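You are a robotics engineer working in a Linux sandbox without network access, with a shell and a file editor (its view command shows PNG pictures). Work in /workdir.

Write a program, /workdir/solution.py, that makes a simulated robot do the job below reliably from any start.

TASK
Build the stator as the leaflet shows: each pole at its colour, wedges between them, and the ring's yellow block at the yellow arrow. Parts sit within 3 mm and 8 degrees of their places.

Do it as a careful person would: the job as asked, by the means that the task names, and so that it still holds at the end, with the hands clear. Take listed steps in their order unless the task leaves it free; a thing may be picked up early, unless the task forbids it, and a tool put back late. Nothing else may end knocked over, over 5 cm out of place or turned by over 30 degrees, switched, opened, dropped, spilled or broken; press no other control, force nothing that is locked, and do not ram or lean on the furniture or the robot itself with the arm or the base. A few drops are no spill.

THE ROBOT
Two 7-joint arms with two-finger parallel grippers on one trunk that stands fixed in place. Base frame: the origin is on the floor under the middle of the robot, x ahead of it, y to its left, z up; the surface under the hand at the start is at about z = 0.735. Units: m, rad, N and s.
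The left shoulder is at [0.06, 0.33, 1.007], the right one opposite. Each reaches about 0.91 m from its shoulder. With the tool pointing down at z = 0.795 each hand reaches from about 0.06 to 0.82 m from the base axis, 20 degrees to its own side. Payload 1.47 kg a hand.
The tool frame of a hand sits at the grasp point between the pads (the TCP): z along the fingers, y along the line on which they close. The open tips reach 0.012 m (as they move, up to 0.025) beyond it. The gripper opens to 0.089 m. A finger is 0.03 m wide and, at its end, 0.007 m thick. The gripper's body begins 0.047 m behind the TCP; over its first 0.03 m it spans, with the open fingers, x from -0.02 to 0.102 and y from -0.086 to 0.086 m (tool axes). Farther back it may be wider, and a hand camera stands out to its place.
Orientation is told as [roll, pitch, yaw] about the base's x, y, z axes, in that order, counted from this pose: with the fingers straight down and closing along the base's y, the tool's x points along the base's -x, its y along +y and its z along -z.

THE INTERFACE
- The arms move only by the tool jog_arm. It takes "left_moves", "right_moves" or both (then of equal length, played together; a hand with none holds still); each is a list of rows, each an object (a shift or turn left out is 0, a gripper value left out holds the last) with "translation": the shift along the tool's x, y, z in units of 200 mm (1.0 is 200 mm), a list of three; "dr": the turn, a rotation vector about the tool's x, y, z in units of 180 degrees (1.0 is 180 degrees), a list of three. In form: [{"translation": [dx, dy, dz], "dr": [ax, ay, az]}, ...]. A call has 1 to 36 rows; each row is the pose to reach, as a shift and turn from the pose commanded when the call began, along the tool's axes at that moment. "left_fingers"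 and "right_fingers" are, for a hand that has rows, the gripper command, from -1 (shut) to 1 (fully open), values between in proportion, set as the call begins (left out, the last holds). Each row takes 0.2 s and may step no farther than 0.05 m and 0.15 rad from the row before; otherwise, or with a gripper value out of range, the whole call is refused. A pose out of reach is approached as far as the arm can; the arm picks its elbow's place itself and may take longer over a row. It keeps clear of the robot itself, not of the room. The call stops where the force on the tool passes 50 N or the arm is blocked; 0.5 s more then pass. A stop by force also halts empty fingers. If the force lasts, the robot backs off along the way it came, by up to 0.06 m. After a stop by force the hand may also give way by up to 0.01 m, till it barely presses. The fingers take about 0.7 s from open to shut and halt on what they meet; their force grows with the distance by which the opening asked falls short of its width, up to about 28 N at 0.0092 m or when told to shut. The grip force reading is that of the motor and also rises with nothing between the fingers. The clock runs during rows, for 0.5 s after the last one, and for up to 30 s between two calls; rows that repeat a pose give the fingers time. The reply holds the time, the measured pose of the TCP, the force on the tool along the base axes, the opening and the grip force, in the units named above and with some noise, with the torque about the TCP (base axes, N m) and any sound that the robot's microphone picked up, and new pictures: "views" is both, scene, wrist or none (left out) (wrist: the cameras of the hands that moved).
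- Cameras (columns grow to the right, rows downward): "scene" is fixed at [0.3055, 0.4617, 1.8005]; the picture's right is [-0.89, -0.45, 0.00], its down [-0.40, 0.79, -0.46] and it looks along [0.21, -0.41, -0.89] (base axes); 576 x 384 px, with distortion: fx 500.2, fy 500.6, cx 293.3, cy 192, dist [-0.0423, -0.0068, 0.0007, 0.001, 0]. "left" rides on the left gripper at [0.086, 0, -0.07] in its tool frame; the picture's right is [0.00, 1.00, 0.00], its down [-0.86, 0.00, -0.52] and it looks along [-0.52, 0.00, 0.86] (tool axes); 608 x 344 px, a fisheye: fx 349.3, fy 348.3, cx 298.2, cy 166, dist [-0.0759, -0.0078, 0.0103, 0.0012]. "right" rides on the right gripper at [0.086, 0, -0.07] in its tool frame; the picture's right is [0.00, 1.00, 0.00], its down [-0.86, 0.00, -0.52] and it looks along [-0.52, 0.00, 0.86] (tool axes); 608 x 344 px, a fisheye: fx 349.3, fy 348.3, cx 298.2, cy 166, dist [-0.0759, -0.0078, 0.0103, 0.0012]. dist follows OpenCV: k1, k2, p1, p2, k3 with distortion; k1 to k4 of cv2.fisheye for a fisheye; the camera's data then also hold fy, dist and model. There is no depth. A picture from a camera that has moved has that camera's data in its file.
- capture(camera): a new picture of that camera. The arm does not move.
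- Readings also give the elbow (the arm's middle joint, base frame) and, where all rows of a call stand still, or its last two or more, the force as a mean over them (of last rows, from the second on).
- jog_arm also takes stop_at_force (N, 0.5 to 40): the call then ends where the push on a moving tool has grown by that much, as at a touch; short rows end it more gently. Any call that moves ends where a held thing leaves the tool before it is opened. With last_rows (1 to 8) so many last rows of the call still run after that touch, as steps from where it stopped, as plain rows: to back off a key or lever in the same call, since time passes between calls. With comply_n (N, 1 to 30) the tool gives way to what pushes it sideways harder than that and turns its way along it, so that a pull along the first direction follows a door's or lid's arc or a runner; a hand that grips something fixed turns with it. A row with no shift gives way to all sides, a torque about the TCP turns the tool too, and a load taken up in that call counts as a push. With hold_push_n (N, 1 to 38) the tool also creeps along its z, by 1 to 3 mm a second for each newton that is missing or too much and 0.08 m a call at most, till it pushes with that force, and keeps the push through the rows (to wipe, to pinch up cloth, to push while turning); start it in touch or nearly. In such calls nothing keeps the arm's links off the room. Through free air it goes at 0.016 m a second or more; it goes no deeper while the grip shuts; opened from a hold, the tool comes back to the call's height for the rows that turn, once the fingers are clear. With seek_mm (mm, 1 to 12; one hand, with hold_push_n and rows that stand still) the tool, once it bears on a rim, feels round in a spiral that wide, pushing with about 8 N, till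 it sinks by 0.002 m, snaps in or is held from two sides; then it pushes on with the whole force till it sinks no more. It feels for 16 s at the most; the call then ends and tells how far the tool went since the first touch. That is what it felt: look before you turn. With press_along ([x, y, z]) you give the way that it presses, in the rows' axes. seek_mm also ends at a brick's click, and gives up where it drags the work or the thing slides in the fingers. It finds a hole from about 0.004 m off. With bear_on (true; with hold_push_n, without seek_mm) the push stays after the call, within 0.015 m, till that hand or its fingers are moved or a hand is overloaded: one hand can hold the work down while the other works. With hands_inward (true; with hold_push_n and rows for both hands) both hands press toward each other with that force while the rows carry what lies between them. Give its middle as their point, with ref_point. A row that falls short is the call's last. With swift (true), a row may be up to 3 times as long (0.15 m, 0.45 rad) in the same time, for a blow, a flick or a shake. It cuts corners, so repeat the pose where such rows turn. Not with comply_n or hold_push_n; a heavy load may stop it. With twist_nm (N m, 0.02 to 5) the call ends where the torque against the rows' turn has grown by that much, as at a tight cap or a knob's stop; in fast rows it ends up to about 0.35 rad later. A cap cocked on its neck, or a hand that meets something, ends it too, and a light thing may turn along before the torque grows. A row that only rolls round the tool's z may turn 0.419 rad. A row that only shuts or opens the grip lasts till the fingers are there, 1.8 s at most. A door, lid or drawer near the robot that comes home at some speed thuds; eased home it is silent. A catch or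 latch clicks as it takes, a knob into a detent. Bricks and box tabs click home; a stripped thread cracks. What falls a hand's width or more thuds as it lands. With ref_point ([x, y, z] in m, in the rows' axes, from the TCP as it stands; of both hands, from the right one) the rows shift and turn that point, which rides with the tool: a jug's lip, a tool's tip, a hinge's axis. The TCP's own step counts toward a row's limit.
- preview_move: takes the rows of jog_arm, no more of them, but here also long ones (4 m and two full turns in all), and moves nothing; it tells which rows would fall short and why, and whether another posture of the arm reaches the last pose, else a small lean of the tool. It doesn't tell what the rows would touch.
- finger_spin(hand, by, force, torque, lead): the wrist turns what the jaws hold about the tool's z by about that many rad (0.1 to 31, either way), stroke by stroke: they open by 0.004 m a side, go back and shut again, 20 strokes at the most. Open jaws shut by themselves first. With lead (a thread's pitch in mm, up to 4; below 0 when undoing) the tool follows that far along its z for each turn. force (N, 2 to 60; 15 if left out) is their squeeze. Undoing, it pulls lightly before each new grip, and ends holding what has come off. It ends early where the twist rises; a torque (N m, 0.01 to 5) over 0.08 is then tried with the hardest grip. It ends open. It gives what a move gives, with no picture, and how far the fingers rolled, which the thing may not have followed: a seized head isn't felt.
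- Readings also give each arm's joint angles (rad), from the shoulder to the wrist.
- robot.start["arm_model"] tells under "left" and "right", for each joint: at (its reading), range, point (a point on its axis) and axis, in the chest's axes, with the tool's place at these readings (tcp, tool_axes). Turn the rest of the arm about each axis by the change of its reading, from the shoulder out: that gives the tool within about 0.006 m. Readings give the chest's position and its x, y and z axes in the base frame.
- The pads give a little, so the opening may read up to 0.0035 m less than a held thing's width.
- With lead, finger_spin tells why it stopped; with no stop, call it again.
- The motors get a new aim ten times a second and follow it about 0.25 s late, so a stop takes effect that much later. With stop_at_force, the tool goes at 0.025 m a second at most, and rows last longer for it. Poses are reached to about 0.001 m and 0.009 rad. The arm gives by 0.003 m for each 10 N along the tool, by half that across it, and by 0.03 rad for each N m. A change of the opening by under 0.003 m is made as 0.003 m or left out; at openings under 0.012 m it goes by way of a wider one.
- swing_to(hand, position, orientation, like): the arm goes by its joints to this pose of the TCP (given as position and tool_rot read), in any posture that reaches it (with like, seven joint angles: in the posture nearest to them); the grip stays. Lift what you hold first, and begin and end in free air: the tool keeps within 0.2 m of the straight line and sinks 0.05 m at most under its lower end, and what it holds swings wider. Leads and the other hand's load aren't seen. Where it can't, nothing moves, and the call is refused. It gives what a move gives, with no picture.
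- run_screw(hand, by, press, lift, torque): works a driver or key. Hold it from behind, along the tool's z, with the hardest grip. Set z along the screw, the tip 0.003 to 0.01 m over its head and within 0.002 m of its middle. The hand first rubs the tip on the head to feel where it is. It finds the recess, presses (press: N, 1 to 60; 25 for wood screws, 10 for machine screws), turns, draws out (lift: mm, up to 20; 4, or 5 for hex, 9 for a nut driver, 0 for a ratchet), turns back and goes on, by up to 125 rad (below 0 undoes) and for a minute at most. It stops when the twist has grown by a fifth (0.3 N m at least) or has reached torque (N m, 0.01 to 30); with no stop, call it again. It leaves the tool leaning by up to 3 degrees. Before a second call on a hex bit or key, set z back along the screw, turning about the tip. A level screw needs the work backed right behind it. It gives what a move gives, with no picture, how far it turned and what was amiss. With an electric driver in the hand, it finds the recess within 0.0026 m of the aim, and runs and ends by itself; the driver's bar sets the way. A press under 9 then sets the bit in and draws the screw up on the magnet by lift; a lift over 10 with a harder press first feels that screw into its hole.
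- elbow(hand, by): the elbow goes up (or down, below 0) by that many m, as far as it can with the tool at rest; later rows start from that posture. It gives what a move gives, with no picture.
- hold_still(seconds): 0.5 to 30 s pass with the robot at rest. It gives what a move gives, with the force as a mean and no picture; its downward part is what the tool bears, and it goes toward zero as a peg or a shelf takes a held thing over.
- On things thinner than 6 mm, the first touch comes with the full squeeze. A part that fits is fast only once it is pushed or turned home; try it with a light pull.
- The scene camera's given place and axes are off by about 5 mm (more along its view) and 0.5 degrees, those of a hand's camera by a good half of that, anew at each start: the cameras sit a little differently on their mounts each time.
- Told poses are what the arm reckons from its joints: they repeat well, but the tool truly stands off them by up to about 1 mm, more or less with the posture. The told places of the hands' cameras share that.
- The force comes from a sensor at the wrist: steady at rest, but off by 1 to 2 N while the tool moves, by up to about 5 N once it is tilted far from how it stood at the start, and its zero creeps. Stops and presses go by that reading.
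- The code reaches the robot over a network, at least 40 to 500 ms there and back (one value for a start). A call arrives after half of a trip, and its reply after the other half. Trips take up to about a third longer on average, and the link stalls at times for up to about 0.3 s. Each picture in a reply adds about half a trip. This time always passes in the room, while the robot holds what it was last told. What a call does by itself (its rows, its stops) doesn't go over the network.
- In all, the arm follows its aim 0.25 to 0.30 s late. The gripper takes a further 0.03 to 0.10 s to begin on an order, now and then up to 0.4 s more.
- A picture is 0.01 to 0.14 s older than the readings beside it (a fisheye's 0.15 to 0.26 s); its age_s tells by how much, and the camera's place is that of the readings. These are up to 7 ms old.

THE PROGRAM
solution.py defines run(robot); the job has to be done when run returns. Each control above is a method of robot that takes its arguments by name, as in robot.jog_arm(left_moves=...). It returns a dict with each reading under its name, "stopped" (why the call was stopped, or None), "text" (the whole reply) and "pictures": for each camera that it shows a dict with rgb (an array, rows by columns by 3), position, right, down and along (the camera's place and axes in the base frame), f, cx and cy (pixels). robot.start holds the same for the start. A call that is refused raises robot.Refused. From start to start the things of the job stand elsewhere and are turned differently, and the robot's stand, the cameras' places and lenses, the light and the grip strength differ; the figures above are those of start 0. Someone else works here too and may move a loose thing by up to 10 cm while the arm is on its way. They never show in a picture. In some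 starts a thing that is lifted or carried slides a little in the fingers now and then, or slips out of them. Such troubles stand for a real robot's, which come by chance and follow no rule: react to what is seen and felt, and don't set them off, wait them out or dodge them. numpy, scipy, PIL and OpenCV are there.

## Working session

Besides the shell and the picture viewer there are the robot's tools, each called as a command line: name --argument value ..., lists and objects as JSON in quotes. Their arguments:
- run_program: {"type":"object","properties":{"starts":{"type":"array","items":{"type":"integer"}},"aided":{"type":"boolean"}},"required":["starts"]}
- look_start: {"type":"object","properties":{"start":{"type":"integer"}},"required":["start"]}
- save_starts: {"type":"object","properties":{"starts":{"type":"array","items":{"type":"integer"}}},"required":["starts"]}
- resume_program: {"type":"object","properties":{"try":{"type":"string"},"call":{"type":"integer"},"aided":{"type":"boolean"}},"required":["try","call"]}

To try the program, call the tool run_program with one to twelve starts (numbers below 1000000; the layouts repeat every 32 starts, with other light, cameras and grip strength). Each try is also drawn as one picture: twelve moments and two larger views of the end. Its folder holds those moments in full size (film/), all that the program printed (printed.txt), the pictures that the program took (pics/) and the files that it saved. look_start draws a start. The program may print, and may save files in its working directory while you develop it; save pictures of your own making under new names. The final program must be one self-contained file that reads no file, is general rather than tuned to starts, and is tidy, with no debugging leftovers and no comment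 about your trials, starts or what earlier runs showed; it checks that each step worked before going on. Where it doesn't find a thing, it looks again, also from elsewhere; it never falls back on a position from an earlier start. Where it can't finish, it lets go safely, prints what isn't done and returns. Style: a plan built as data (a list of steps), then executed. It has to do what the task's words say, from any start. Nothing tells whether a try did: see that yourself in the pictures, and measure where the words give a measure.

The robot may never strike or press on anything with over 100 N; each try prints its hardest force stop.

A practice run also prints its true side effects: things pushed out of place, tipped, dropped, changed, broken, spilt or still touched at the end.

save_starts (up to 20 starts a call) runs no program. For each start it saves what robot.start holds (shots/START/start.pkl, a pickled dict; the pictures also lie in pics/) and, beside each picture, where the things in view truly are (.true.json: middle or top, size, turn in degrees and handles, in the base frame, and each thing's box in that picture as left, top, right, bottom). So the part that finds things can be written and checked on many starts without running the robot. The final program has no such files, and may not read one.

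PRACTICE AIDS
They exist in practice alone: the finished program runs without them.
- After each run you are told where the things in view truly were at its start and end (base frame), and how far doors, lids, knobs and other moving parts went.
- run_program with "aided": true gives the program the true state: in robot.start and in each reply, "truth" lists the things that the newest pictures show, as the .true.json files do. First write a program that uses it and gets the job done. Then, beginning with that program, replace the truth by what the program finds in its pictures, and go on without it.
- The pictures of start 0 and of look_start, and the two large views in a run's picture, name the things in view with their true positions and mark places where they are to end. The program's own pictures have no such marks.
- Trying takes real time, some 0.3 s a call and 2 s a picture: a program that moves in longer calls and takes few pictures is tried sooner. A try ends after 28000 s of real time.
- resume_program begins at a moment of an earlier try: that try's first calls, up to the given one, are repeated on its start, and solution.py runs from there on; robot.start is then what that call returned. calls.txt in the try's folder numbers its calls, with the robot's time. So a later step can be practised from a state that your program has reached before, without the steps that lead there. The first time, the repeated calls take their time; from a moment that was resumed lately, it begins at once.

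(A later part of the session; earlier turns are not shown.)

View /workdir/view/a.png

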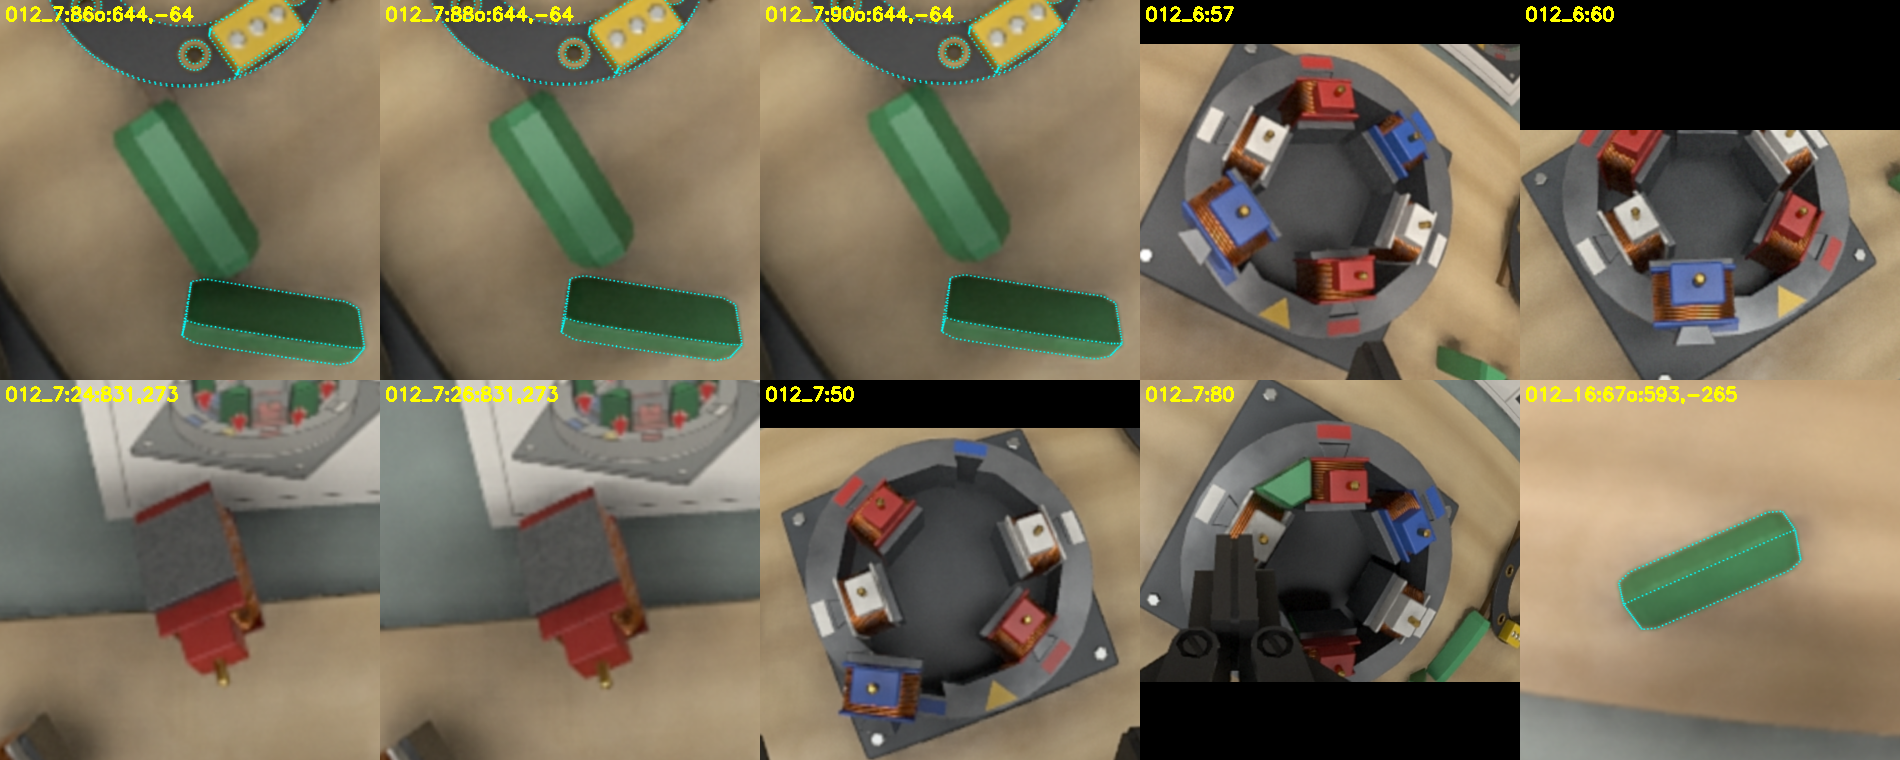

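```bash
cd /workdir && wc -l src/*.py dev/*.py && cat src/00_head.py src/10_geometry.py src/20_kit.py
```

```text
    30 src/00_head.py
   159 src/10_geometry.py
   251 src/20_kit.py
   156 src/30_view.py
   178 src/40_find.py
   187 src/50_hand.py
   160 src/60_route.py
   343 src/70_work.py
    86 dev/ba.py
    67 dev/base.py
    31 dev/base2.py
    40 dev/calib0.py
    11 dev/chk.py
     9 dev/cls.py
    27 dev/col.py
    18 dev/colp.py
     9 dev/crop.py
    49 dev/debug.py
    40 dev/geo.py
    51 dev/lib0.py
    34 dev/load.py
    10 dev/mont.py
    19 dev/r1.py
    14 dev/r2.py
    19 dev/r3.py
    17 dev/r4.py
    19 dev/show.py
    21 dev/stress.py
    15 dev/summary.py
     8 dev/t1.py
    16 dev/t2.py
    19 dev/t3.py
    12 dev/t4.py
    21 dev/t5.py
    26 dev/t6.py
    14 dev/t7.py
    20 dev/t8.py
    12 dev/t9.py
    20 dev/t_survey.py
    12 dev/z.py
    14 dev/zz.py
  2264 total
"""Build the six-pole stator: red, white and blue poles, then the wedges, then the ring.

Every part is found by fitting its known shape to the hand cameras' pictures. Before a part goes
in, it is measured in the fingers against the yoke in one and the same picture; it is then lowered
by feel, and looked at again where it sits.
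"""
from contextlib import suppress
from copy import copy
from dataclasses import dataclass
from functools import cached_property, partial
from itertools import combinations, product

import cv2
import numpy as np
from numpy.linalg import inv, norm
from scipy.optimize import linear_sum_assignment
from scipy.spatial import ConvexHull
from scipy.spatial.transform import Rotation

MM = 0.001
DEGREE = np.pi / 180
UP = np.array([0.0, 0.0, 1.0])
BENCH_Z = 0.735
BOARD_Z = BENCH_Z + 12 * MM


class Setback(Exception):
    """Something did not go as expected; the step has to look again and start over."""


# ---------------------------------------------------------------- geometry

def frame(position=(0.0, 0.0, 0.0), turn=(0.0, 0.0, 0.0)):
    """The 4 x 4 pose with this position and rotation vector."""
    pose = np.eye(4)
    pose[:3, :3] = cv2.Rodrigues(np.array(turn, float))[0]
    pose[:3, 3] = position
    return pose


def yawed(angle, position=(0.0, 0.0, 0.0)):
    return frame(position, (0.0, 0.0, angle))


def shifted(pose, shift):
    return frame(shift) @ pose


def raised(pose, height):
    return shifted(pose, (0.0, 0.0, height))


def place(pose, points):
    return np.asarray(points) @ pose[:3, :3].T + pose[:3, 3]


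def turn_of(pose):
    return Rotation.from_matrix(pose[:3, :3]).as_rotvec()


def yaw_of(pose):
    return np.arctan2(pose[1, 0], pose[0, 0])


def tilt_of(pose):
    return np.arccos(np.clip(pose[2, 2], -1.0, 1.0))


def wrap(angle):
    return (angle + np.pi) % (2 * np.pi) - np.pi


def unit(vectors):
    return vectors / (norm(vectors, axis=-1, keepdims=True) + 1e-12)


def ticks(first, last, step):
    """Evenly spaced values from first to last, no more than step apart."""
    return np.linspace(first, last, int(np.ceil(abs(last - first) / step - 1e-9)) + 1)


def least_squares(residuals, start, sigma, scale, rounds=3):
    """Robust Gauss-Newton fit of parameters whose prior is zero with the spread sigma."""
    x = np.array(start, float)
    for _ in range(rounds):
        error = residuals(x)
        slope = np.array([(residuals(x + step) - error) / 1e-5 for step in 1e-5 * np.eye(len(x))]).T
        weighted = slope.T / (1.0 + (error / scale) ** 2) ** 2 / (2.0 * scale) ** 2
        x -= np.linalg.solve(weighted @ slope + np.diag(sigma ** -2.0), weighted @ error + x / sigma ** 2)
    return x


class Solid:
    """A convex piece of a thing, given by its corners in mm."""

    def __init__(self, corners, stuff, outlined=True):
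        self.corners = np.array(corners, float) * MM
        self.middle = self.corners.mean(0)
        self.stuff = stuff
        self.outlined = outlined
        self.hull = ConvexHull(self.corners)
        self.planes = np.unique(self.hull.equations.round(6), axis=0)

    def edges(self):
        """Each edge as its two ends and the normals of its two faces."""
        hull = self.hull
        for i, others in enumerate(hull.neighbors):
            for j in others[others > i]:
                normals = hull.equations[[i, j], :3]
                if normals[0] @ normals[1] < 0.9995:
                    yield *self.corners[np.intersect1d(hull.simplices[i], hull.simplices[j])], *normals

    def skin(self, spacing):
        """Points spread evenly over the faces."""
        triangles = self.corners[self.hull.simplices]
        area = np.cumsum(norm(np.cross(triangles[:, 1] - triangles[:, 0], triangles[:, 2] - triangles[:, 0]), axis=1))
        index = np.arange(max(4, int(area[-1] / 2 / spacing ** 2))) + 0.5
        chosen = triangles[np.searchsorted(area, index / len(index) * area[-1])]
        u, v = np.sqrt(index * 0.754878 % 1.0), index * 0.569840 % 1.0
        return np.einsum("nk,nkd->nd", np.c_[1 - u, u * (1 - v), u * v], chosen)


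class Shape:
    """Convex solids and drawn lines (in mm), sampled for comparison with pictures."""

    def __init__(self, solids, lines=(), spacing=1.5 * MM, grain=2.5 * MM):
        self.solids = solids
        self.corners = np.vstack([solid.corners for solid in solids])
        self.middle = (self.corners.min(0) + self.corners.max(0)) / 2
        self.radius = norm(self.corners - self.middle, axis=1).max()
        most = max(len(solid.planes) for solid in solids)
        self.planes = np.array([np.resize(solid.planes, (most, 4)) for solid in solids])

        edges = [edge for solid in solids if solid.outlined for edge in solid.edges()]
        for line in lines:
            edges += [(a * MM, b * MM, UP, -UP) for a, b in zip(line[:-1], line[1:])]
        rows = []
        for a, b, first, second in edges:
            count = max(1, round(norm(b - a) / spacing))
            rows += [(a + (b - a) * (k + 0.5) / count, unit(b - a), first, second) for k in range(count)]
        self.edge, self.edge_way, first, second = np.array(rows).reshape(-1, 4, 3).transpose(1, 0, 2)
        self.edge_faces = np.array([first, second])
        self.edge_sharp = np.sum(first * second, axis=1) < 0.75

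        self.skin = np.vstack([self.corners, *(solid.skin(grain) for solid in solids)])

    def distance(self, points):
        """Signed distance of points from the shape (too small off its corners)."""
        return (self.planes[..., :3] @ points.T + self.planes[..., 3:]).max(1).min(0)

    def hides(self, points, eye, margin):
        """Which points the shape, grown by margin, hides from the eye."""
        at_eye = (self.planes[..., :3] @ eye + self.planes[..., 3] - margin)[..., None]
        at_point = self.planes[..., :3] @ points.T + self.planes[..., 3:] - margin
        crossing = at_eye / (at_eye - at_point + 1e-15)
        enters = np.where(at_eye > 0, np.where(at_point < 0, crossing, 2.0), 0.0).max(1)
        leaves = np.where((at_eye <= 0) & (at_point > 0), crossing, 1.0).min(1)
        return (enters < leaves).any(0)

    def edges_shown(self, eye):
        """Indices of the edge samples that show from the eye: outlines and sharp creases."""
        facing = np.sum(self.edge_faces * (eye - self.edge), axis=2) > 0
        index = np.flatnonzero((facing[0] != facing[1]) | (facing[0] & self.edge_sharp))
        return index[~self.hides(self.edge[index], eye, -0.05 * MM)]


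def box(xs, half_width, zs):
    return [(x, y, z) for x in xs for y in (-half_width, half_width) for z in zs]


def mirrored(outline, zs):
    """The corners of an upright prism whose (x, y) outline is mirrored in y."""
    return [(x, side * y, z) for x, y in outline for side in (-1, 1) for z in zs]


def circle(radius, z, count, middle=(0.0, 0.0)):
    angle = np.linspace(0.0, 2 * np.pi, count + 1)
    return np.c_[middle[0] + radius * np.cos(angle), middle[1] + radius * np.sin(angle), np.full(count + 1, z)]


def spun(points, degrees):
    return place(yawed(np.radians(degrees)), np.array(points, float))


def tube(inner, outer, zs, count, stuff):
    """A tube as sectors, with flat inner faces at the distance inner from the axis."""
    half = np.pi / count
    outline = [(inner, inner * np.tan(half)), (outer * np.cos(half), outer * np.sin(half)), (outer, 0.0)]
    return [Solid(spun(mirrored(outline, zs), 360 * k / count), stuff, False) for k in range(count)]
# ---------------------------------------------------------------- the kit (shapes in mm)

YOKE_FLOOR = 12.0 * MM
YOKE_RIM = 56.1 * MM
YOKE_PLATE = 86.0 * MM
BOARD_HALF = np.array([165.0, 440.0]) * MM
LEAFLET_FOOT, LEAFLET_LEAN = 200 * MM, 0.62  # it leans back from behind the board
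BLOCK_TOP = 64.8 * MM
DOVETAIL_FOOT = 8.5 * MM
PIN_TOP = 75.0 * MM
TAGS = {"red": (30, 210), "white": (90, 270), "blue": (150, 330)}  # degrees round the yoke; the arrow is at 180


def yoke_shape():
    top, corner = YOKE_RIM / MM, 58.0 * np.tan(np.pi / 12)
    slot = [(58.0, -corner), (58.0, -5.12), (65.22, -8.39), (65.22, 8.39), (58.0, 5.12), (58.0, corner)]
    slot.append(spun((58.0, corner, 0.0), 30)[:2])
    tag = [(67.39, -9.08), (74.52, -9.08), (74.52, 9.08), (67.39, 9.08), (67.39, -9.08)]
    arrow = [(-60.73, 0.0), (-74.59, 9.28), (-74.59, -9.28), (-60.73, 0.0)]
    lines = [circle(76.6, top, 240), np.array([(x, y, top + 0.24) for x, y in arrow])]
    for angle in range(30, 360, 60):
        lines += [spun([(x, y, top) for x, y in slot], angle), spun([(x, y, top + 0.24) for x, y in tag], angle)]
    plate = Solid(box((-85.55, 85.55), 85.55, (0.0, 9.85)), "dark")
    return Shape([*tube(58.0, 76.6, (9.85, top), 12, "dark"), plate], lines, spacing=2 * MM, grain=4 * MM)


def pole_shape(colour):
    """A pole standing on z = 0, with its dovetail toward +x."""
    coil = [(x, side * y, z) for x in (-11.1, 7.05) for side in (-1, 1)
            for y, z in ((10.0, 1.5), (14.0, 5.5), (14.0, 47.5), (10.0, 51.5))]
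    pin = np.vstack([circle(radius, z, 10, (-4.87, 0.0)) for radius, z in ((1.9, 60.0), (1.9, 73.3), (1.0, 75.0))])
    return Shape([Solid(box((-16.82, -12.85), 15.95, (8.5, 44.0)), "steel"),
                  Solid(box((-12.85, -11.1), 15.36, (0.0, 52.8)), colour),
                  Solid(coil, "copper", outlined=False),
                  Solid(box((7.05, 8.75), 15.38, (0.0, 52.8)), colour),
                  Solid(mirrored([(8.75, 4.74), (15.97, 7.87)], (8.5, 44.0)), "steel"),
                  Solid(box((-11.65, 1.92), 8.8, (50.0, 64.8)), colour),
                  Solid(pin, "brass")])


def wedge_shape():
    """A wedge standing on z = 0, with its wide face toward +x; its two ends are alike."""
    body = mirrored([(-7.8, 5.6), (7.8, 13.93)], (5.2, 59.5))
    ends = mirrored([(-6.2, 4.75), (6.9, 11.96)], (0.0, 64.7))
    return Shape([Solid(body + ends, "green")])


def ring_shape():
    """The ring lying on z = 0, with its yellow block toward -x."""
    lines = [circle(radius, z, round(3 * radius)) for radius in (32.97, 54.86) for z in (0.0, 4.45)]
    lines += [spun(circle(radius, 4.8, 14, (44.0, 0.0)), angle)
              for radius in (3.27, 5.64) for angle in range(30, 360, 60)]
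    block = Solid(box((-52.66, -35.32), 13.69, (4.45, 19.25)), "yellow")
    return Shape([*tube(33.02, 54.86, (0.0, 4.45), 18, "dark"), block], lines, grain=4.5 * MM)


def finger_shape():
    """A finger with its pad on y = 0 and its tip at z = 0, in the tool's axes."""
    def slab(half, ys, end, radius):
        outline = [(half, -38.0), (half, end - radius), (half - 0.29 * radius, end - 0.29 * radius),
                   (half - radius, end)]
        return [(side * x, y, z) for x, z in outline for side in (-1, 1) for y in ys]

    return Shape([Solid(slab(14.57, (0.0, 2.05), -1.0, 2.2), "dark"),
                  Solid(slab(15.8, (2.05, 6.93), 0.0, 3.2), "dark"),
                  Solid(slab(10.5, (6.93, 12.0), -14.0, 3.2), "dark", outlined=False),
                  Solid(box((-16.0, 16.0), 9.0, (-65.0, -38.0)) + np.array([0.0, 9.0, 0.0]), "dark", outlined=False)],
                 grain=4 * MM)


YOKE = yoke_shape()
MARKS = Shape([Solid(spun(box((67.4, 74.5), 9.1, (56.0, 56.3)), angle), colour)
               for colour, angles in [*TAGS.items(), ("yellow", (180,))] for angle in angles])
HANDLES = Shape([Solid(np.add(box((-55.0, 55.0), 12.0, (0.0, 38.0)), (0.0, y, 0.0)), "steel") for y in (-420, 420)],
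                grain=4 * MM)
FINGER = finger_shape()
FULL_OPENING = 0.0888
GRIPPER = Shape([Solid(box((-20.0, 102.0), 86.0, (-100.0, -47.0)), "dark"),
                 Solid(box((-50.0, 115.0), 60.0, (-300.0, -77.0)), "dark")], spacing=0.1, grain=0.1)


def ground(yoke, points):
    """The level of the yoke's plate, the board or the bench under the points."""
    x, y, _ = abs(place(inv(yoke), points)).T
    on = [np.maximum(x, y) < YOKE_PLATE, (x < BOARD_HALF[0]) & (y < BOARD_HALF[1])]
    return yoke[2, 3] + np.select(on, [10 * MM, 0.0], BENCH_Z - BOARD_Z)


def tip_reach(opening):
    """How far the tips stand beyond the TCP; the fingers swing on links 55 mm long."""
    return np.sqrt(0.055 ** 2 - (opening / 2 - 0.0089) ** 2) - 0.030


def finger_poses(tool, opening):
    return [tool @ yawed(angle) @ frame((0.0, opening / 2, tip_reach(opening))) for angle in (0.0, np.pi)]


def hand_pieces(tool, opening):
    return [(GRIPPER, tool), *((FINGER, pose) for pose in finger_poses(tool, opening))]


def hand_corners(opening):
    """The corners of the fingers and the gripper's body, in the tool frame."""
    return np.vstack([place(pose, shape.corners) for shape, pose in hand_pieces(np.eye(4), opening)])


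ACROSS = [(0, 0), (180, 0), (0, -30), (0, -15), (180, 50), (180, 60)]  # stances for cross_grips


@dataclass(eq=False)
class Grip:
    """A way to hold a part: the tool's pose in the part's frame and the width between the pads."""
    tool: np.ndarray
    width: float
    cost: float
    seating: bool  # whether it serves to put the part into the yoke


def reaching_down(spot, lean, width):
    """The tool whose pads reach down to the spot's origin, leaning with its camera (on the +x side) raised."""
    side = np.copysign(12.6 * MM, lean)
    corner = frame((-side / (1 + 5 * abs(lean)), 0.0, 3.2 * MM), (0.0, -lean, 0.0))
    return spot @ corner @ frame((side, 0.0, tip_reach(width) - 3.2 * MM), (np.pi, 0.0, 0.0))


def top_grips(x, z, width, headings, cost=0.0):
    """Grips on a standing part that reach down to (x, 0, z), in mm."""
    return [Grip(reaching_down(yawed(heading, (x * MM, 0.0, z * MM)), lean, width * MM), width * MM,
                 cost + lean ** 2, True)
            for heading in np.radians(headings) for lean in np.radians([0, 10, 20, 30, 40])]


def cross_grips(shape, pose, level, along, depth, stances, cost):
    """Grips on a part that lies or leans at this pose, with the fingers' tips over the level.

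    They reach down by depth past its axis, that share along its length. Each stance is a heading, counted from
    the way to the part's top, and a lean, in degrees.
    """
    spot = place(pose, shape.middle * (1, 1, 2 * along))
    spot[2] = max(spot[2] - depth, level + 1.5 * MM)
    grips = []
    for heading, lean in np.radians(stances):
        over = yawed(np.arctan2(pose[1, 2], pose[0, 2]) + heading, spot)
        _, y, z = place(inv(over) @ pose, shape.skin).T
        first, last = y[z > 0.5 * MM].min(initial=1.0), y[z > 0.5 * MM].max(initial=-1.0)
        if 10 * MM < last - first < 80 * MM:
            tool = inv(pose) @ reaching_down(over @ frame((0.0, (first + last) / 2, 0.0)), lean, last - first)
            if GRIPPER.distance(place(inv(tool), shape.corners)).min() > 3 * MM:
                grips.append(Grip(tool, last - first, cost + lean ** 2, False))
    return grips


def righting_grips(shape, rests, along):
    """Grips with which a lying part can be stood up, or be brought to where it can."""
    return [grip for rest in rests for grip in cross_grips(shape, rest, 0.0, along, 0.03, ACROSS, 1.0)]


def rescue_grips(shape, pose, level):
    """More grips for a fallen part, the later ones less sure, in case its surroundings leave little room."""
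    grips = cross_grips(shape, pose, level, 0.5, 0.015, [(90, 0), (270, 0), (90, 25), (270, 25)], 3.0)
    for (cost, along), (more, depth) in product(enumerate((0.5, 0.7, 0.25, 0.9, 0.05)), enumerate((0.015, 0.003))):
        grips += cross_grips(shape, pose, level, along, depth, [*ACROSS, (0, 30), (180, 30)], 1.2 + cost + 2 * more)
    return grips


def resting(shape, roll, tip):
    """The shape set down on z = 0, after a turn about its own axis and then about y (degrees)."""
    pose = frame(turn=(0.0, tip * DEGREE, 0.0)) @ yawed(roll * DEGREE)
    return raised(pose, -place(pose, shape.corners)[:, 2].min())


def seats_round(angles, radius):
    return [yawed(angle * DEGREE) @ frame((radius * MM, 0.0, YOKE_FLOOR)) for angle in angles]


@dataclass(eq=False)
class Kind:
    """A kind of part."""
    name: str
    shape: Shape
    colour: str
    grips: list
    rests: list  # its ways to rest on z = 0, the usual one first
    seats: list  # in the yoke's frame
    way_in: list  # (outward, up) from the seat to where the fingers let go, in mm
    twins: tuple = (np.eye(4),)  # turns that leave it looking the same

    @property
    def telling(self):
        """The middle of the topmost piece that has the part's colour."""
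        return max((solid.middle for solid in self.shape.solids if solid.stuff == self.colour), key=lambda at: at[2])

    @property
    def release(self):
        return max(0.0, self.way_in[-1][1] * MM)


def pole_kind(colour):
    """A pole's flange dips in clear of the wall, and is then laid against it to guide the dovetail in."""
    shape = pole_shape(colour)
    lying = [resting(shape, roll, 90) for roll in (0, 44, 88.5, 180, 271.5, 316)]
    grips = top_grips(-4.87, 54.5, 18.0, (0, 180)) + top_grips(-4.87, 54.5, 14.0, (90, 270), cost=0.2)
    return Kind(f"{colour} pole", shape, colour, grips + righting_grips(shape, lying, 0.44), [np.eye(4), *lying],
                seats_round(TAGS[colour], 48.87), [(-1.0, 47.0), (-1.0, 41.0), (0.7, 39.0), (0.7, 30.0), (0.0, -2.0)])


def wedge_kind():
    """A wedge is let go before the inner finger meets the poles, and slides home by itself or is pushed."""
    shape = wedge_shape()
    lying = [resting(shape, roll, 90) for roll in (0, 118.1, 180, 241.9)]
    grips = top_grips(0.0, 51.0, 15.6, (90, 270)) + top_grips(0.0, 55.0, 15.6, (90, 270), cost=3.0)
    return Kind("wedge", shape, "green", grips + righting_grips(shape, lying, 0.59), [np.eye(4), *lying],
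                seats_round(range(0, 360, 60), 49.3), [(0.0, 68.0), (0.0, 16.0)],
                (np.eye(4), frame((0.0, 0.0, 64.7 * MM), (np.pi, 0.0, 0.0))))


def ring_kind():
    """The ring waits on rails."""
    return Kind("ring", ring_shape(), "yellow", top_grips(-44.0, 6.5, 17.6, (90, 270)),
                [raised(np.eye(4), 10 * MM), np.eye(4)], [raised(np.eye(4), YOKE_FLOOR + BLOCK_TOP)],
                [(0.0, 14.0), (0.0, -2.0)])


RED, WHITE, BLUE = [pole_kind(colour) for colour in TAGS]
WEDGE, RING = wedge_kind(), ring_kind()
KINDS = [RED, WHITE, BLUE, WEDGE, RING]


@dataclass(eq=False)
class Part:
    kind: Kind
    pose: np.ndarray
    seat: int | None = None

    @property
    def middle(self):
        return place(self.pose, self.kind.shape.middle)

    @property
    def body(self):
        return self.kind.shape, self.pose

    @property
    def corners(self):
        return place(self.pose, self.kind.shape.corners)


def count(parts, kind):
    return sum(part.kind is kind for part in parts)
```

```bash
cd /workdir && cat src/30_view.py src/40_find.py
```

```text
# ---------------------------------------------------------------- seeing

CLASSES = ["red", "copper", "blue", "green", "yellow", "white", "grey", "shade", "wood", "unknown"]
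UNKNOWN = CLASSES.index("unknown")
LOOKS = {  # how well each class of pixel, in the order above, suits a stuff
    "red": [1.0, 0.3, -1.0, -1.0, -1.0, -1.0, -0.5, -0.5, -1.0, 0.0],
    "blue": [-1.0, -0.3, 1.0, -1.0, -1.0, -1.0, 0.0, -0.2, -1.0, 0.0],
    "white": [-1.0, -0.3, -1.0, -1.0, -1.0, 1.0, 0.45, 0.45, -0.4, 0.0],
    "green": [-1.0, -1.0, -1.0, 1.0, -1.0, -1.0, -0.7, -0.5, -1.0, 0.0],
    "yellow": [-1.0, 0.0, -1.0, -1.0, 1.0, 0.0, -0.5, -0.3, -0.5, 0.0],
    "copper": [0.3, 1.0, -0.3, -1.0, 0.3, -0.5, -0.3, 0.0, -1.0, 0.0],
    "steel": [-0.5, -0.5, -0.5, -1.0, -1.0, 0.2, 0.7, 0.5, -0.7, 0.0],
    "brass": [0.0, 0.3, 0.0, 0.0, 0.3, 0.0, 0.0, 0.0, 0.0, 0.0],
    "dark": [-1.0, -0.3, -0.5, -1.0, -0.3, -0.5, 0.7, 0.0, -1.0, 0.0],
}
SUITS = np.array([[0.0] * len(CLASSES), *LOOKS.values()], np.float32)


def classify(rgb):
    """Each pixel's index in CLASSES; the wooden board serves to balance colour and brightness."""
    red, green, blue = np.moveaxis(np.log(rgb + 6.0), 2, 0)
    channels = np.array([red - green, blue - green, green])
    wood = np.array([0.19, -0.33, 4.9])
    board = np.all(abs(channels - wood[:, None, None]) < np.array([0.12, 0.16, 0.7])[:, None, None], axis=0)
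    level = np.median(channels[:, board], axis=1) if board.mean() > 0.03 else wood
    warm, cool, light = channels + (wood * (1, 1, 0) - level)[:, None, None]
    woody = (cool < -0.16) & (warm > 0.06)
    tests = [(warm > 0.42) & (cool > -0.5), warm > 0.38, cool > 0.2, (warm < -0.04) & (cool < -0.28),
             (warm > 0.12) & (cool < -0.6), ~woody & (light > 0.0) & (warm > -0.06), ~woody, light < -0.35]
    return np.select(tests, range(len(tests)), CLASSES.index("wood")).astype(np.uint8)


def sample(image, pixels, method=cv2.INTER_LINEAR):
    """The image at a two-dimensional array of pixel places."""
    return cv2.remap(image, pixels.astype(np.float32), None, method)


class View:
    """A fisheye picture, its camera's pose, and the (shape, pose) pairs that block its sight."""

    def __init__(self, picture, pose, blockers):
        self.pose, self.blockers = pose, blockers
        self.focus = np.array([picture["f"], picture["fy"]])
        self.centre = np.array([picture["cx"], picture["cy"]])
        self.lens = np.r_[np.asarray(picture["dist"])[::-1], 1.0]
        self.rgb = cv2.GaussianBlur(np.asarray(picture["rgb"], np.float32), (0, 0), 0.5)
        self.classes = classify(self.rgb)
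        for shape, where in blockers:
            self.classes[self.paint(shape, where) > 0] = UNKNOWN

    @property
    def eye(self):
        return self.pose[:3, 3]

    def project(self, points, pose=None):
        pose = self.pose if pose is None else pose
        local = (points - pose[:3, 3]) @ pose[:3, :3]
        angle = np.arctan2(norm(local[..., :2], axis=-1), local[..., 2])[..., None]
        return unit(local[..., :2]) * angle * np.polyval(self.lens, angle ** 2) * self.focus + self.centre

    def rays(self, pixels):
        offset = (np.asarray(pixels, float) - self.centre) / self.focus
        angle = bent = norm(offset, axis=-1, keepdims=True)
        for _ in range(5):
            angle = bent / np.polyval(self.lens, angle ** 2)
        return np.concatenate([unit(offset) * np.sin(angle), np.cos(angle)], axis=-1) @ self.pose[:3, :3].T

    def on_level(self, pixels, z):
        """Where the rays of the pixels meet the level z."""
        rays = self.rays(pixels)
        return self.eye + rays * (z - self.eye[2]) / np.minimum(rays[..., 2:], -1e-3)

    def open_to(self, points, blockers=()):
        """Which points lie in the picture and behind none of the (shape, pose) blockers."""
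        pixels = self.project(points)
        free = np.all((pixels > 4) & (pixels < np.array(self.rgb.shape[1::-1]) - 5), axis=1)
        rays = unit(points - self.eye)
        for shape, pose in [*self.blockers, *blockers]:
            middle = place(pose, shape.middle) - self.eye
            near = np.flatnonzero(free & (norm(np.cross(rays, middle), axis=1) < shape.radius + 2 * MM))
            if len(near):
                back = inv(pose)
                free[near] = ~shape.hides(place(back, points[near]), place(back, self.eye), 0.5 * MM)
        return free

    def paint(self, shape, pose):
        """A picture of the shape in which each pixel holds its stuff's row in SUITS."""
        image = np.zeros(self.rgb.shape[:2], np.uint8)
        eye = place(inv(pose), self.eye)
        pixels = np.round(16 * self.project(place(pose, shape.corners))).astype(np.int32)
        pieces = zip(shape.solids, np.split(pixels, np.cumsum([len(solid.corners) for solid in shape.solids])))
        for solid, corners in sorted(pieces, key=lambda piece: -norm(piece[0].middle - eye)):
            cv2.fillConvexPoly(image, cv2.convexHull(corners), 1 + list(LOOKS).index(solid.stuff), shift=4)
        return image

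    def suits(self, shape, pose, blockers=()):
        """How well each pixel in which the shape would show suits it, from -1 to 1."""
        painted = self.paint(shape, pose)
        shown = (painted > 0) & (self.classes != UNKNOWN)
        rows, columns = np.nonzero(shown)
        distance = norm(place(pose, shape.middle) - self.eye)
        free = self.open_to(self.eye + distance * self.rays(np.c_[columns, rows]), blockers)
        return SUITS[painted[shown], self.classes[shown]][free]

    def match(self, shape, pose, reach, blockers=()):
        """Search across a shape's edges for edges in the picture, up to reach pixels away.

        Gives the edge points for which one was found, its pixel and its normal, and how many were tried.
        """
        index = shape.edges_shown(place(inv(pose), self.eye))
        index = index[self.open_to(place(pose, shape.edge[index]), blockers)]
        pixels = self.project(place(pose, shape.edge[index]))
        along = self.project(place(pose, shape.edge[index] + shape.edge_way[index] * MM)) - pixels
        kept = index * 0.618 % 1.0 < norm(along, axis=1) - 0.2  # foreshortened edges get fewer samples
        index, pixels, along = index[kept], pixels[kept], unit(along[kept])
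        across = along[:, ::-1] * (1, -1)
        if not len(index):
            return shape.edge[index], pixels, across, 0
        steps = np.arange(-reach - 1.0, reach + 1.1, 0.5)
        lines = pixels[:, None] + steps[:, None] * across[:, None]
        profile = sum(sample(self.rgb, lines + k * along[:, None], cv2.INTER_CUBIC) for k in (-1.2, 0, 1.2)) / 3
        slope = norm(profile[:, 2:] - profile[:, :-2], axis=2)
        before, here, after = slope[:, :-2], slope[:, 1:-1], slope[:, 2:]
        contrast = here / (profile[:, 2:-2].mean(2) + 40.0)
        peaks = (here > before) & (here >= after) & (contrast > 0.045)
        merit = peaks * np.sqrt(contrast) * np.exp(-(steps[2:-2] / reach) ** 2)
        best = np.arange(len(index)), merit.argmax(1)
        bend = np.minimum(before[best] - 2 * here[best] + after[best], -1e-6)
        offset = steps[2:-2][best[1]] + 0.25 * (before[best] - after[best]) / bend
        found = peaks[best]
        return shape.edge[index[found]], (pixels + offset[:, None] * across)[found], across[found], len(index)

    def misfit(self, matches, pose, camera=None):
        points, pixels, across, _ = matches
        return np.sum((self.project(place(pose, points), camera) - pixels) * across, axis=1)

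    def support(self, shape, pose, blockers=()):
        """The share of a shape's visible edges that the picture bears out."""
        matches = self.match(shape, pose, 1.5, blockers)
        return np.sum(np.exp(-(self.misfit(matches, pose) / 0.8) ** 2)) / max(matches[3], 30)

    def fit(self, shape, pose, sigma, blockers=(), pivot=None, reaches=(5.0, 3.0, 2.0, 1.5)):
        """Refine a pose by the edges; sigma is how far it may shift and turn in the frame pivot."""
        pivot = frame(pose[:3, 3]) if pivot is None else pivot
        local = inv(pivot) @ pose
        x = np.zeros(6)

        def moved(change):
            return pivot @ frame(change[:3], change[3:]) @ local

        for reach in reaches:
            matches = self.match(shape, moved(x), reach, blockers)
            if len(matches[0]) < 12:
                break
            x = least_squares(lambda change: self.misfit(matches, moved(change)), x, sigma, 0.6 * reach)
        return moved(x)
# ---------------------------------------------------------------- finding

STANDING = np.array([4 * MM, 4 * MM, 0.7 * MM, 0.005, 0.005, 0.2])  # how freely a pose may shift and turn in a fit
FREE = np.array([4 * MM, 4 * MM, 4 * MM, 0.15, 0.15, 0.15])
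YOKE_PLAY = np.array([1.5 * MM, 1.5 * MM, 1.5 * MM, 0.004, 0.004, 0.01])
SURE, LIKELY = 0.58, 0.4  # the merits from which a part counts as seen: at once, or if nothing fits better
WIDE = (8.0, 5.0, 3.0, 2.0, 1.5)  # search reaches in pixels, for a fit from a rough guess


def blobs(mask, least):
    """The pixels (column, row) of each connected patch of the mask, the largest first."""
    total, labels, stats, _ = cv2.connectedComponentsWithStats(mask.astype(np.uint8))
    order = sorted(range(1, total), key=lambda label: -stats[label, cv2.CC_STAT_AREA])
    return [np.argwhere(labels == label)[:, ::-1] for label in order if stats[label, cv2.CC_STAT_AREA] >= least]


def find_yoke(view, blockers=()):
    """The yoke's pose, guessed from pairs of its coloured marks and borne out by its edges, or None."""
    seen = [(mark.middle, view.on_level(blob.mean(0), BOARD_Z + YOKE_RIM)) for mark in MARKS.solids
            if mark.stuff != "white" for blob in blobs(view.classes == CLASSES.index(mark.stuff), 8)[:25]]
    guesses = []
    for (mark, spot), (other_mark, other_spot) in combinations(seen, 2):
        drawn, found = other_mark - mark, other_spot - spot
        if norm(drawn) > 0.06 and abs(norm(found) / norm(drawn) - 1) < 0.08:
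            pose = yawed(np.arctan2(found[1], found[0]) - np.arctan2(drawn[1], drawn[0]))
            pose[:3, 3] = (spot + other_spot) / 2 - place(pose, (mark + other_mark) / 2)
            guesses.append((sum(norm(place(pose, mark) - spot) < 8 * MM for mark, spot in seen), pose))
    for votes, pose in sorted(guesses, key=lambda guess: -guess[0])[:4]:
        pose = view.fit(YOKE, pose, FREE * (2, 2, 2, 0.05, 0.05, 1), blockers, reaches=WIDE)
        if votes >= 3 and view.support(YOKE, pose, blockers) > 0.4:
            return pose
    return None


def calibrate(views, yokes, camera):
    """The camera's true pose in the tool frame and the yoke's pose, from views of the yoke and the fingers.

    camera is the pose that the views were made with, yokes are the poses at which they show the yoke.
    """
    tools = [view.pose @ inv(camera) for view in views]
    yoke_edges = [view.match(YOKE, yoke, 1.5) for view, yoke in zip(views, yokes)]
    finger_edges = []
    start = yawed(yaw_of(yokes[0]), (*yokes[0][:2, 3], BOARD_Z))
    sigma = np.r_[[6 * MM] * 3, [0.01] * 3, 0.02, 0.02, 1 * MM, 0.002, 0.002, 0.05,
                  np.tile([0.4 * MM] * 3 + [0.0015] * 3, len(views))]

    def poses(changes):
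        mount, yoke, *arm_errors = [frame(change[:3], change[3:]) for change in changes.reshape(-1, 6)]
        return camera @ mount, start @ yoke, arm_errors

    def residuals(changes):
        mounted, yoke, arm_errors = poses(changes)
        return np.concatenate([*(view.misfit(edges, yoke, tool @ error @ mounted)
                                 for view, edges, tool, error in zip(views, yoke_edges, tools, arm_errors)),
                               *(views[0].misfit(edges, pose, tools[0] @ mounted) for pose, edges in finger_edges)])

    x = np.zeros(len(sigma))
    for scale in (20.0, 5.0, 1.0):
        x = least_squares(residuals, x, sigma, scale)
    bare = copy(views[0])
    for reach in (4.0, 2.5, 1.5):
        bare.pose, bare.blockers = tools[0] @ poses(x)[0], []
        finger_edges = [(pose, bare.match(shape, pose, reach)) for shape, pose in views[0].blockers]
        x = least_squares(residuals, x, sigma, 0.6 * reach)
    return poses(x)[:2]


def best_fit(view, kind, poses, blockers, handicaps=0.0):
    """The merit, from edges and colours, and the pose of the fit that explains the picture best."""
    suits = [view.suits(kind.shape, pose, blockers) for pose in poses]
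    covered = np.array([max(0.0, suit.sum()) for suit in suits])
    merits = np.array([view.support(kind.shape, pose, blockers) for pose in poses])
    merits *= np.minimum(1.0, 2 * covered / [max(len(suit), 100) for suit in suits])
    best = np.argmax(merits * covered / (covered.max() + 1.0) - handicaps)
    return merits[best], poses[best]


def refine(view, kind, guesses, blockers):
    """The merit and pose of a loose part, fitted from rough guesses."""
    fits = []
    for guess in guesses:
        pivot = frame(place(guess, kind.shape.middle))
        fits.append(view.fit(kind.shape, guess, STANDING, blockers, pivot, WIDE[1:]))
        fits.append(view.fit(kind.shape, fits[-1], FREE, blockers, pivot, WIDE))
    return best_fit(view, kind, fits, blockers, np.resize([0.0, 0.08], len(fits))) if fits else (0.0, None)


def colour_matches(view, classes, kind, rests, pixel):
    """Poses near the pixel whose colours suit well, the best first: one for each way of resting and each yaw."""
    padded = np.pad(classes, 80, constant_values=UNKNOWN)
    matches = []
    for rest, yaw in product(rests, np.radians(range(0, 360, 15))):
        pose = yawed(yaw) @ rest
        telling = place(pose, kind.telling)
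        anchor = view.on_level(pixel, telling[2])
        pose = shifted(pose, anchor - telling)
        painted = view.paint(kind.shape, pose)
        x, y, width, height = cv2.boundingRect(painted)
        painted = painted[y:y + height, x:x + width]
        play = min(80, round(0.025 * view.focus[0] / norm(anchor - view.eye)))
        around = padded[80 + y - play:80 + y + height + play, 80 + x - play:80 + x + width + play]
        scores = sum(cv2.matchTemplate(SUITS[row][around], (painted == row).astype(np.float32), cv2.TM_CCORR)
                     for row in np.unique(painted[painted > 0]))
        if width and scores.max() > 0.25 * np.count_nonzero(painted):
            slide = view.on_level(pixel + cv2.minMaxLoc(scores)[3] - play, telling[2]) - anchor
            matches.append((scores.max(), shifted(pose, slide)))
    return [pose for _, pose in sorted(matches, key=lambda match: -match[0])]


def well_seen(view, part, blockers):
    """Whether the view would show most of the part, from steeply enough above."""
    points = place(part.pose, part.kind.shape.skin[::15])
    return unit(view.eye - part.middle)[2] > 0.7 and view.open_to(points, blockers).mean() > 0.65


def explain(view, classes, shape, pose):
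    """Strike the colours that this thing accounts for from the classes."""
    painted = view.paint(shape, pose)
    own = np.flatnonzero(SUITS[np.unique(painted), :CLASSES.index("grey")].max(0) > 0)
    classes[(cv2.dilate(painted, np.ones((5, 5), np.uint8)) > 0) & np.isin(classes, own)] = UNKNOWN


def attitudes(kind, effort):
    """How a part may rest: as usual (effort 0), fallen (1), or propped up or on top of something (2)."""
    if effort < 2:
        return kind.rests[1:] if effort else kind.rests[:1]
    tilted = [resting(kind.shape, roll, tip) for roll in range(0, 360, 60) for tip in (22, 45, 68, 115)]
    return [raised(rest, height) for rest in [*kind.rests, *tilted] for height in (0.0, 0.032, 0.065)]


def guesses_at(view, classes, yoke, kind, pixel, effort):
    """Rough poses of a part whose colour shows at the pixel."""
    spot = view.on_level(pixel, BOARD_Z + 0.03)
    x, y, _ = place(inv(yoke), spot)
    if x > LEAFLET_FOOT or np.any(np.abs((x, y)) > BOARD_HALF + 0.08 * effort) or unit(view.eye - spot)[2] < 0.68:
        return []
    rests = [raised(rest, ground(yoke, spot)) for rest in attitudes(kind, effort)]
    entering = [raised(yoke @ seat, height) for seat in kind.seats for height in ticks(0.0, 0.06 * (effort == 1), 0.01)]
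    return [*colour_matches(view, classes, kind, rests, pixel)[:8 * (1 + effort)],
            *(pose for pose in entering if norm(view.project(place(pose, kind.telling)) - pixel) < 15)]


def find_parts(view, yoke, known, effort, doubtful=()):
    """The well seen parts that the known ones fall short of; doubtful are (merit, part) pairs to fall back on."""
    found, doubtful = [], list(doubtful)
    classes = view.classes.copy()
    for shape, pose in [(MARKS, yoke), *(part.body for part in known)]:
        explain(view, classes, shape, pose)

    def wanted(kind):
        return count(known + found, kind) < len(kind.seats)

    def accept(part):
        found.append(part)
        explain(view, classes, *part.body)

    least = 40 * (MM * view.focus[0] / (view.eye[2] - BOARD_Z)) ** 2
    for level, kind in product(range(effort + 1), KINDS):
        untried = classes == CLASSES.index(kind.colour)
        while wanted(kind) and (patches := blobs(untried & (classes != UNKNOWN), least)):
            patch = patches[0]
            pixel = patch[norm(patch - patch.mean(0), axis=1).argmin()]
            blockers = [(YOKE, yoke), *(part.body for part in known + found)]
            sureness, pose = refine(view, kind, guesses_at(view, classes, yoke, kind, pixel, level), blockers)
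            if DEBUG: print(level,kind.name,pixel,len(patch),round(sureness,2))
            if sureness > LIKELY and well_seen(view, Part(kind, pose), blockers[:1]):
                if sureness > SURE:
                    accept(Part(kind, pose))
                else:
                    doubtful.append((sureness, Part(kind, pose)))
            if classes[pixel[1], pixel[0]] != UNKNOWN:
                untried[patch[:, 1], patch[:, 0]] = False
    for sureness, part in sorted(doubtful, key=lambda pair: -pair[0]):
        own = (view.paint(*part.body) > 0) & (view.classes == CLASSES.index(part.kind.colour))
        if sureness > LIKELY and wanted(part.kind) and np.sum(classes[own] != UNKNOWN) > 0.4 * own.sum():
            accept(part)
    return found
DEBUG=0
```

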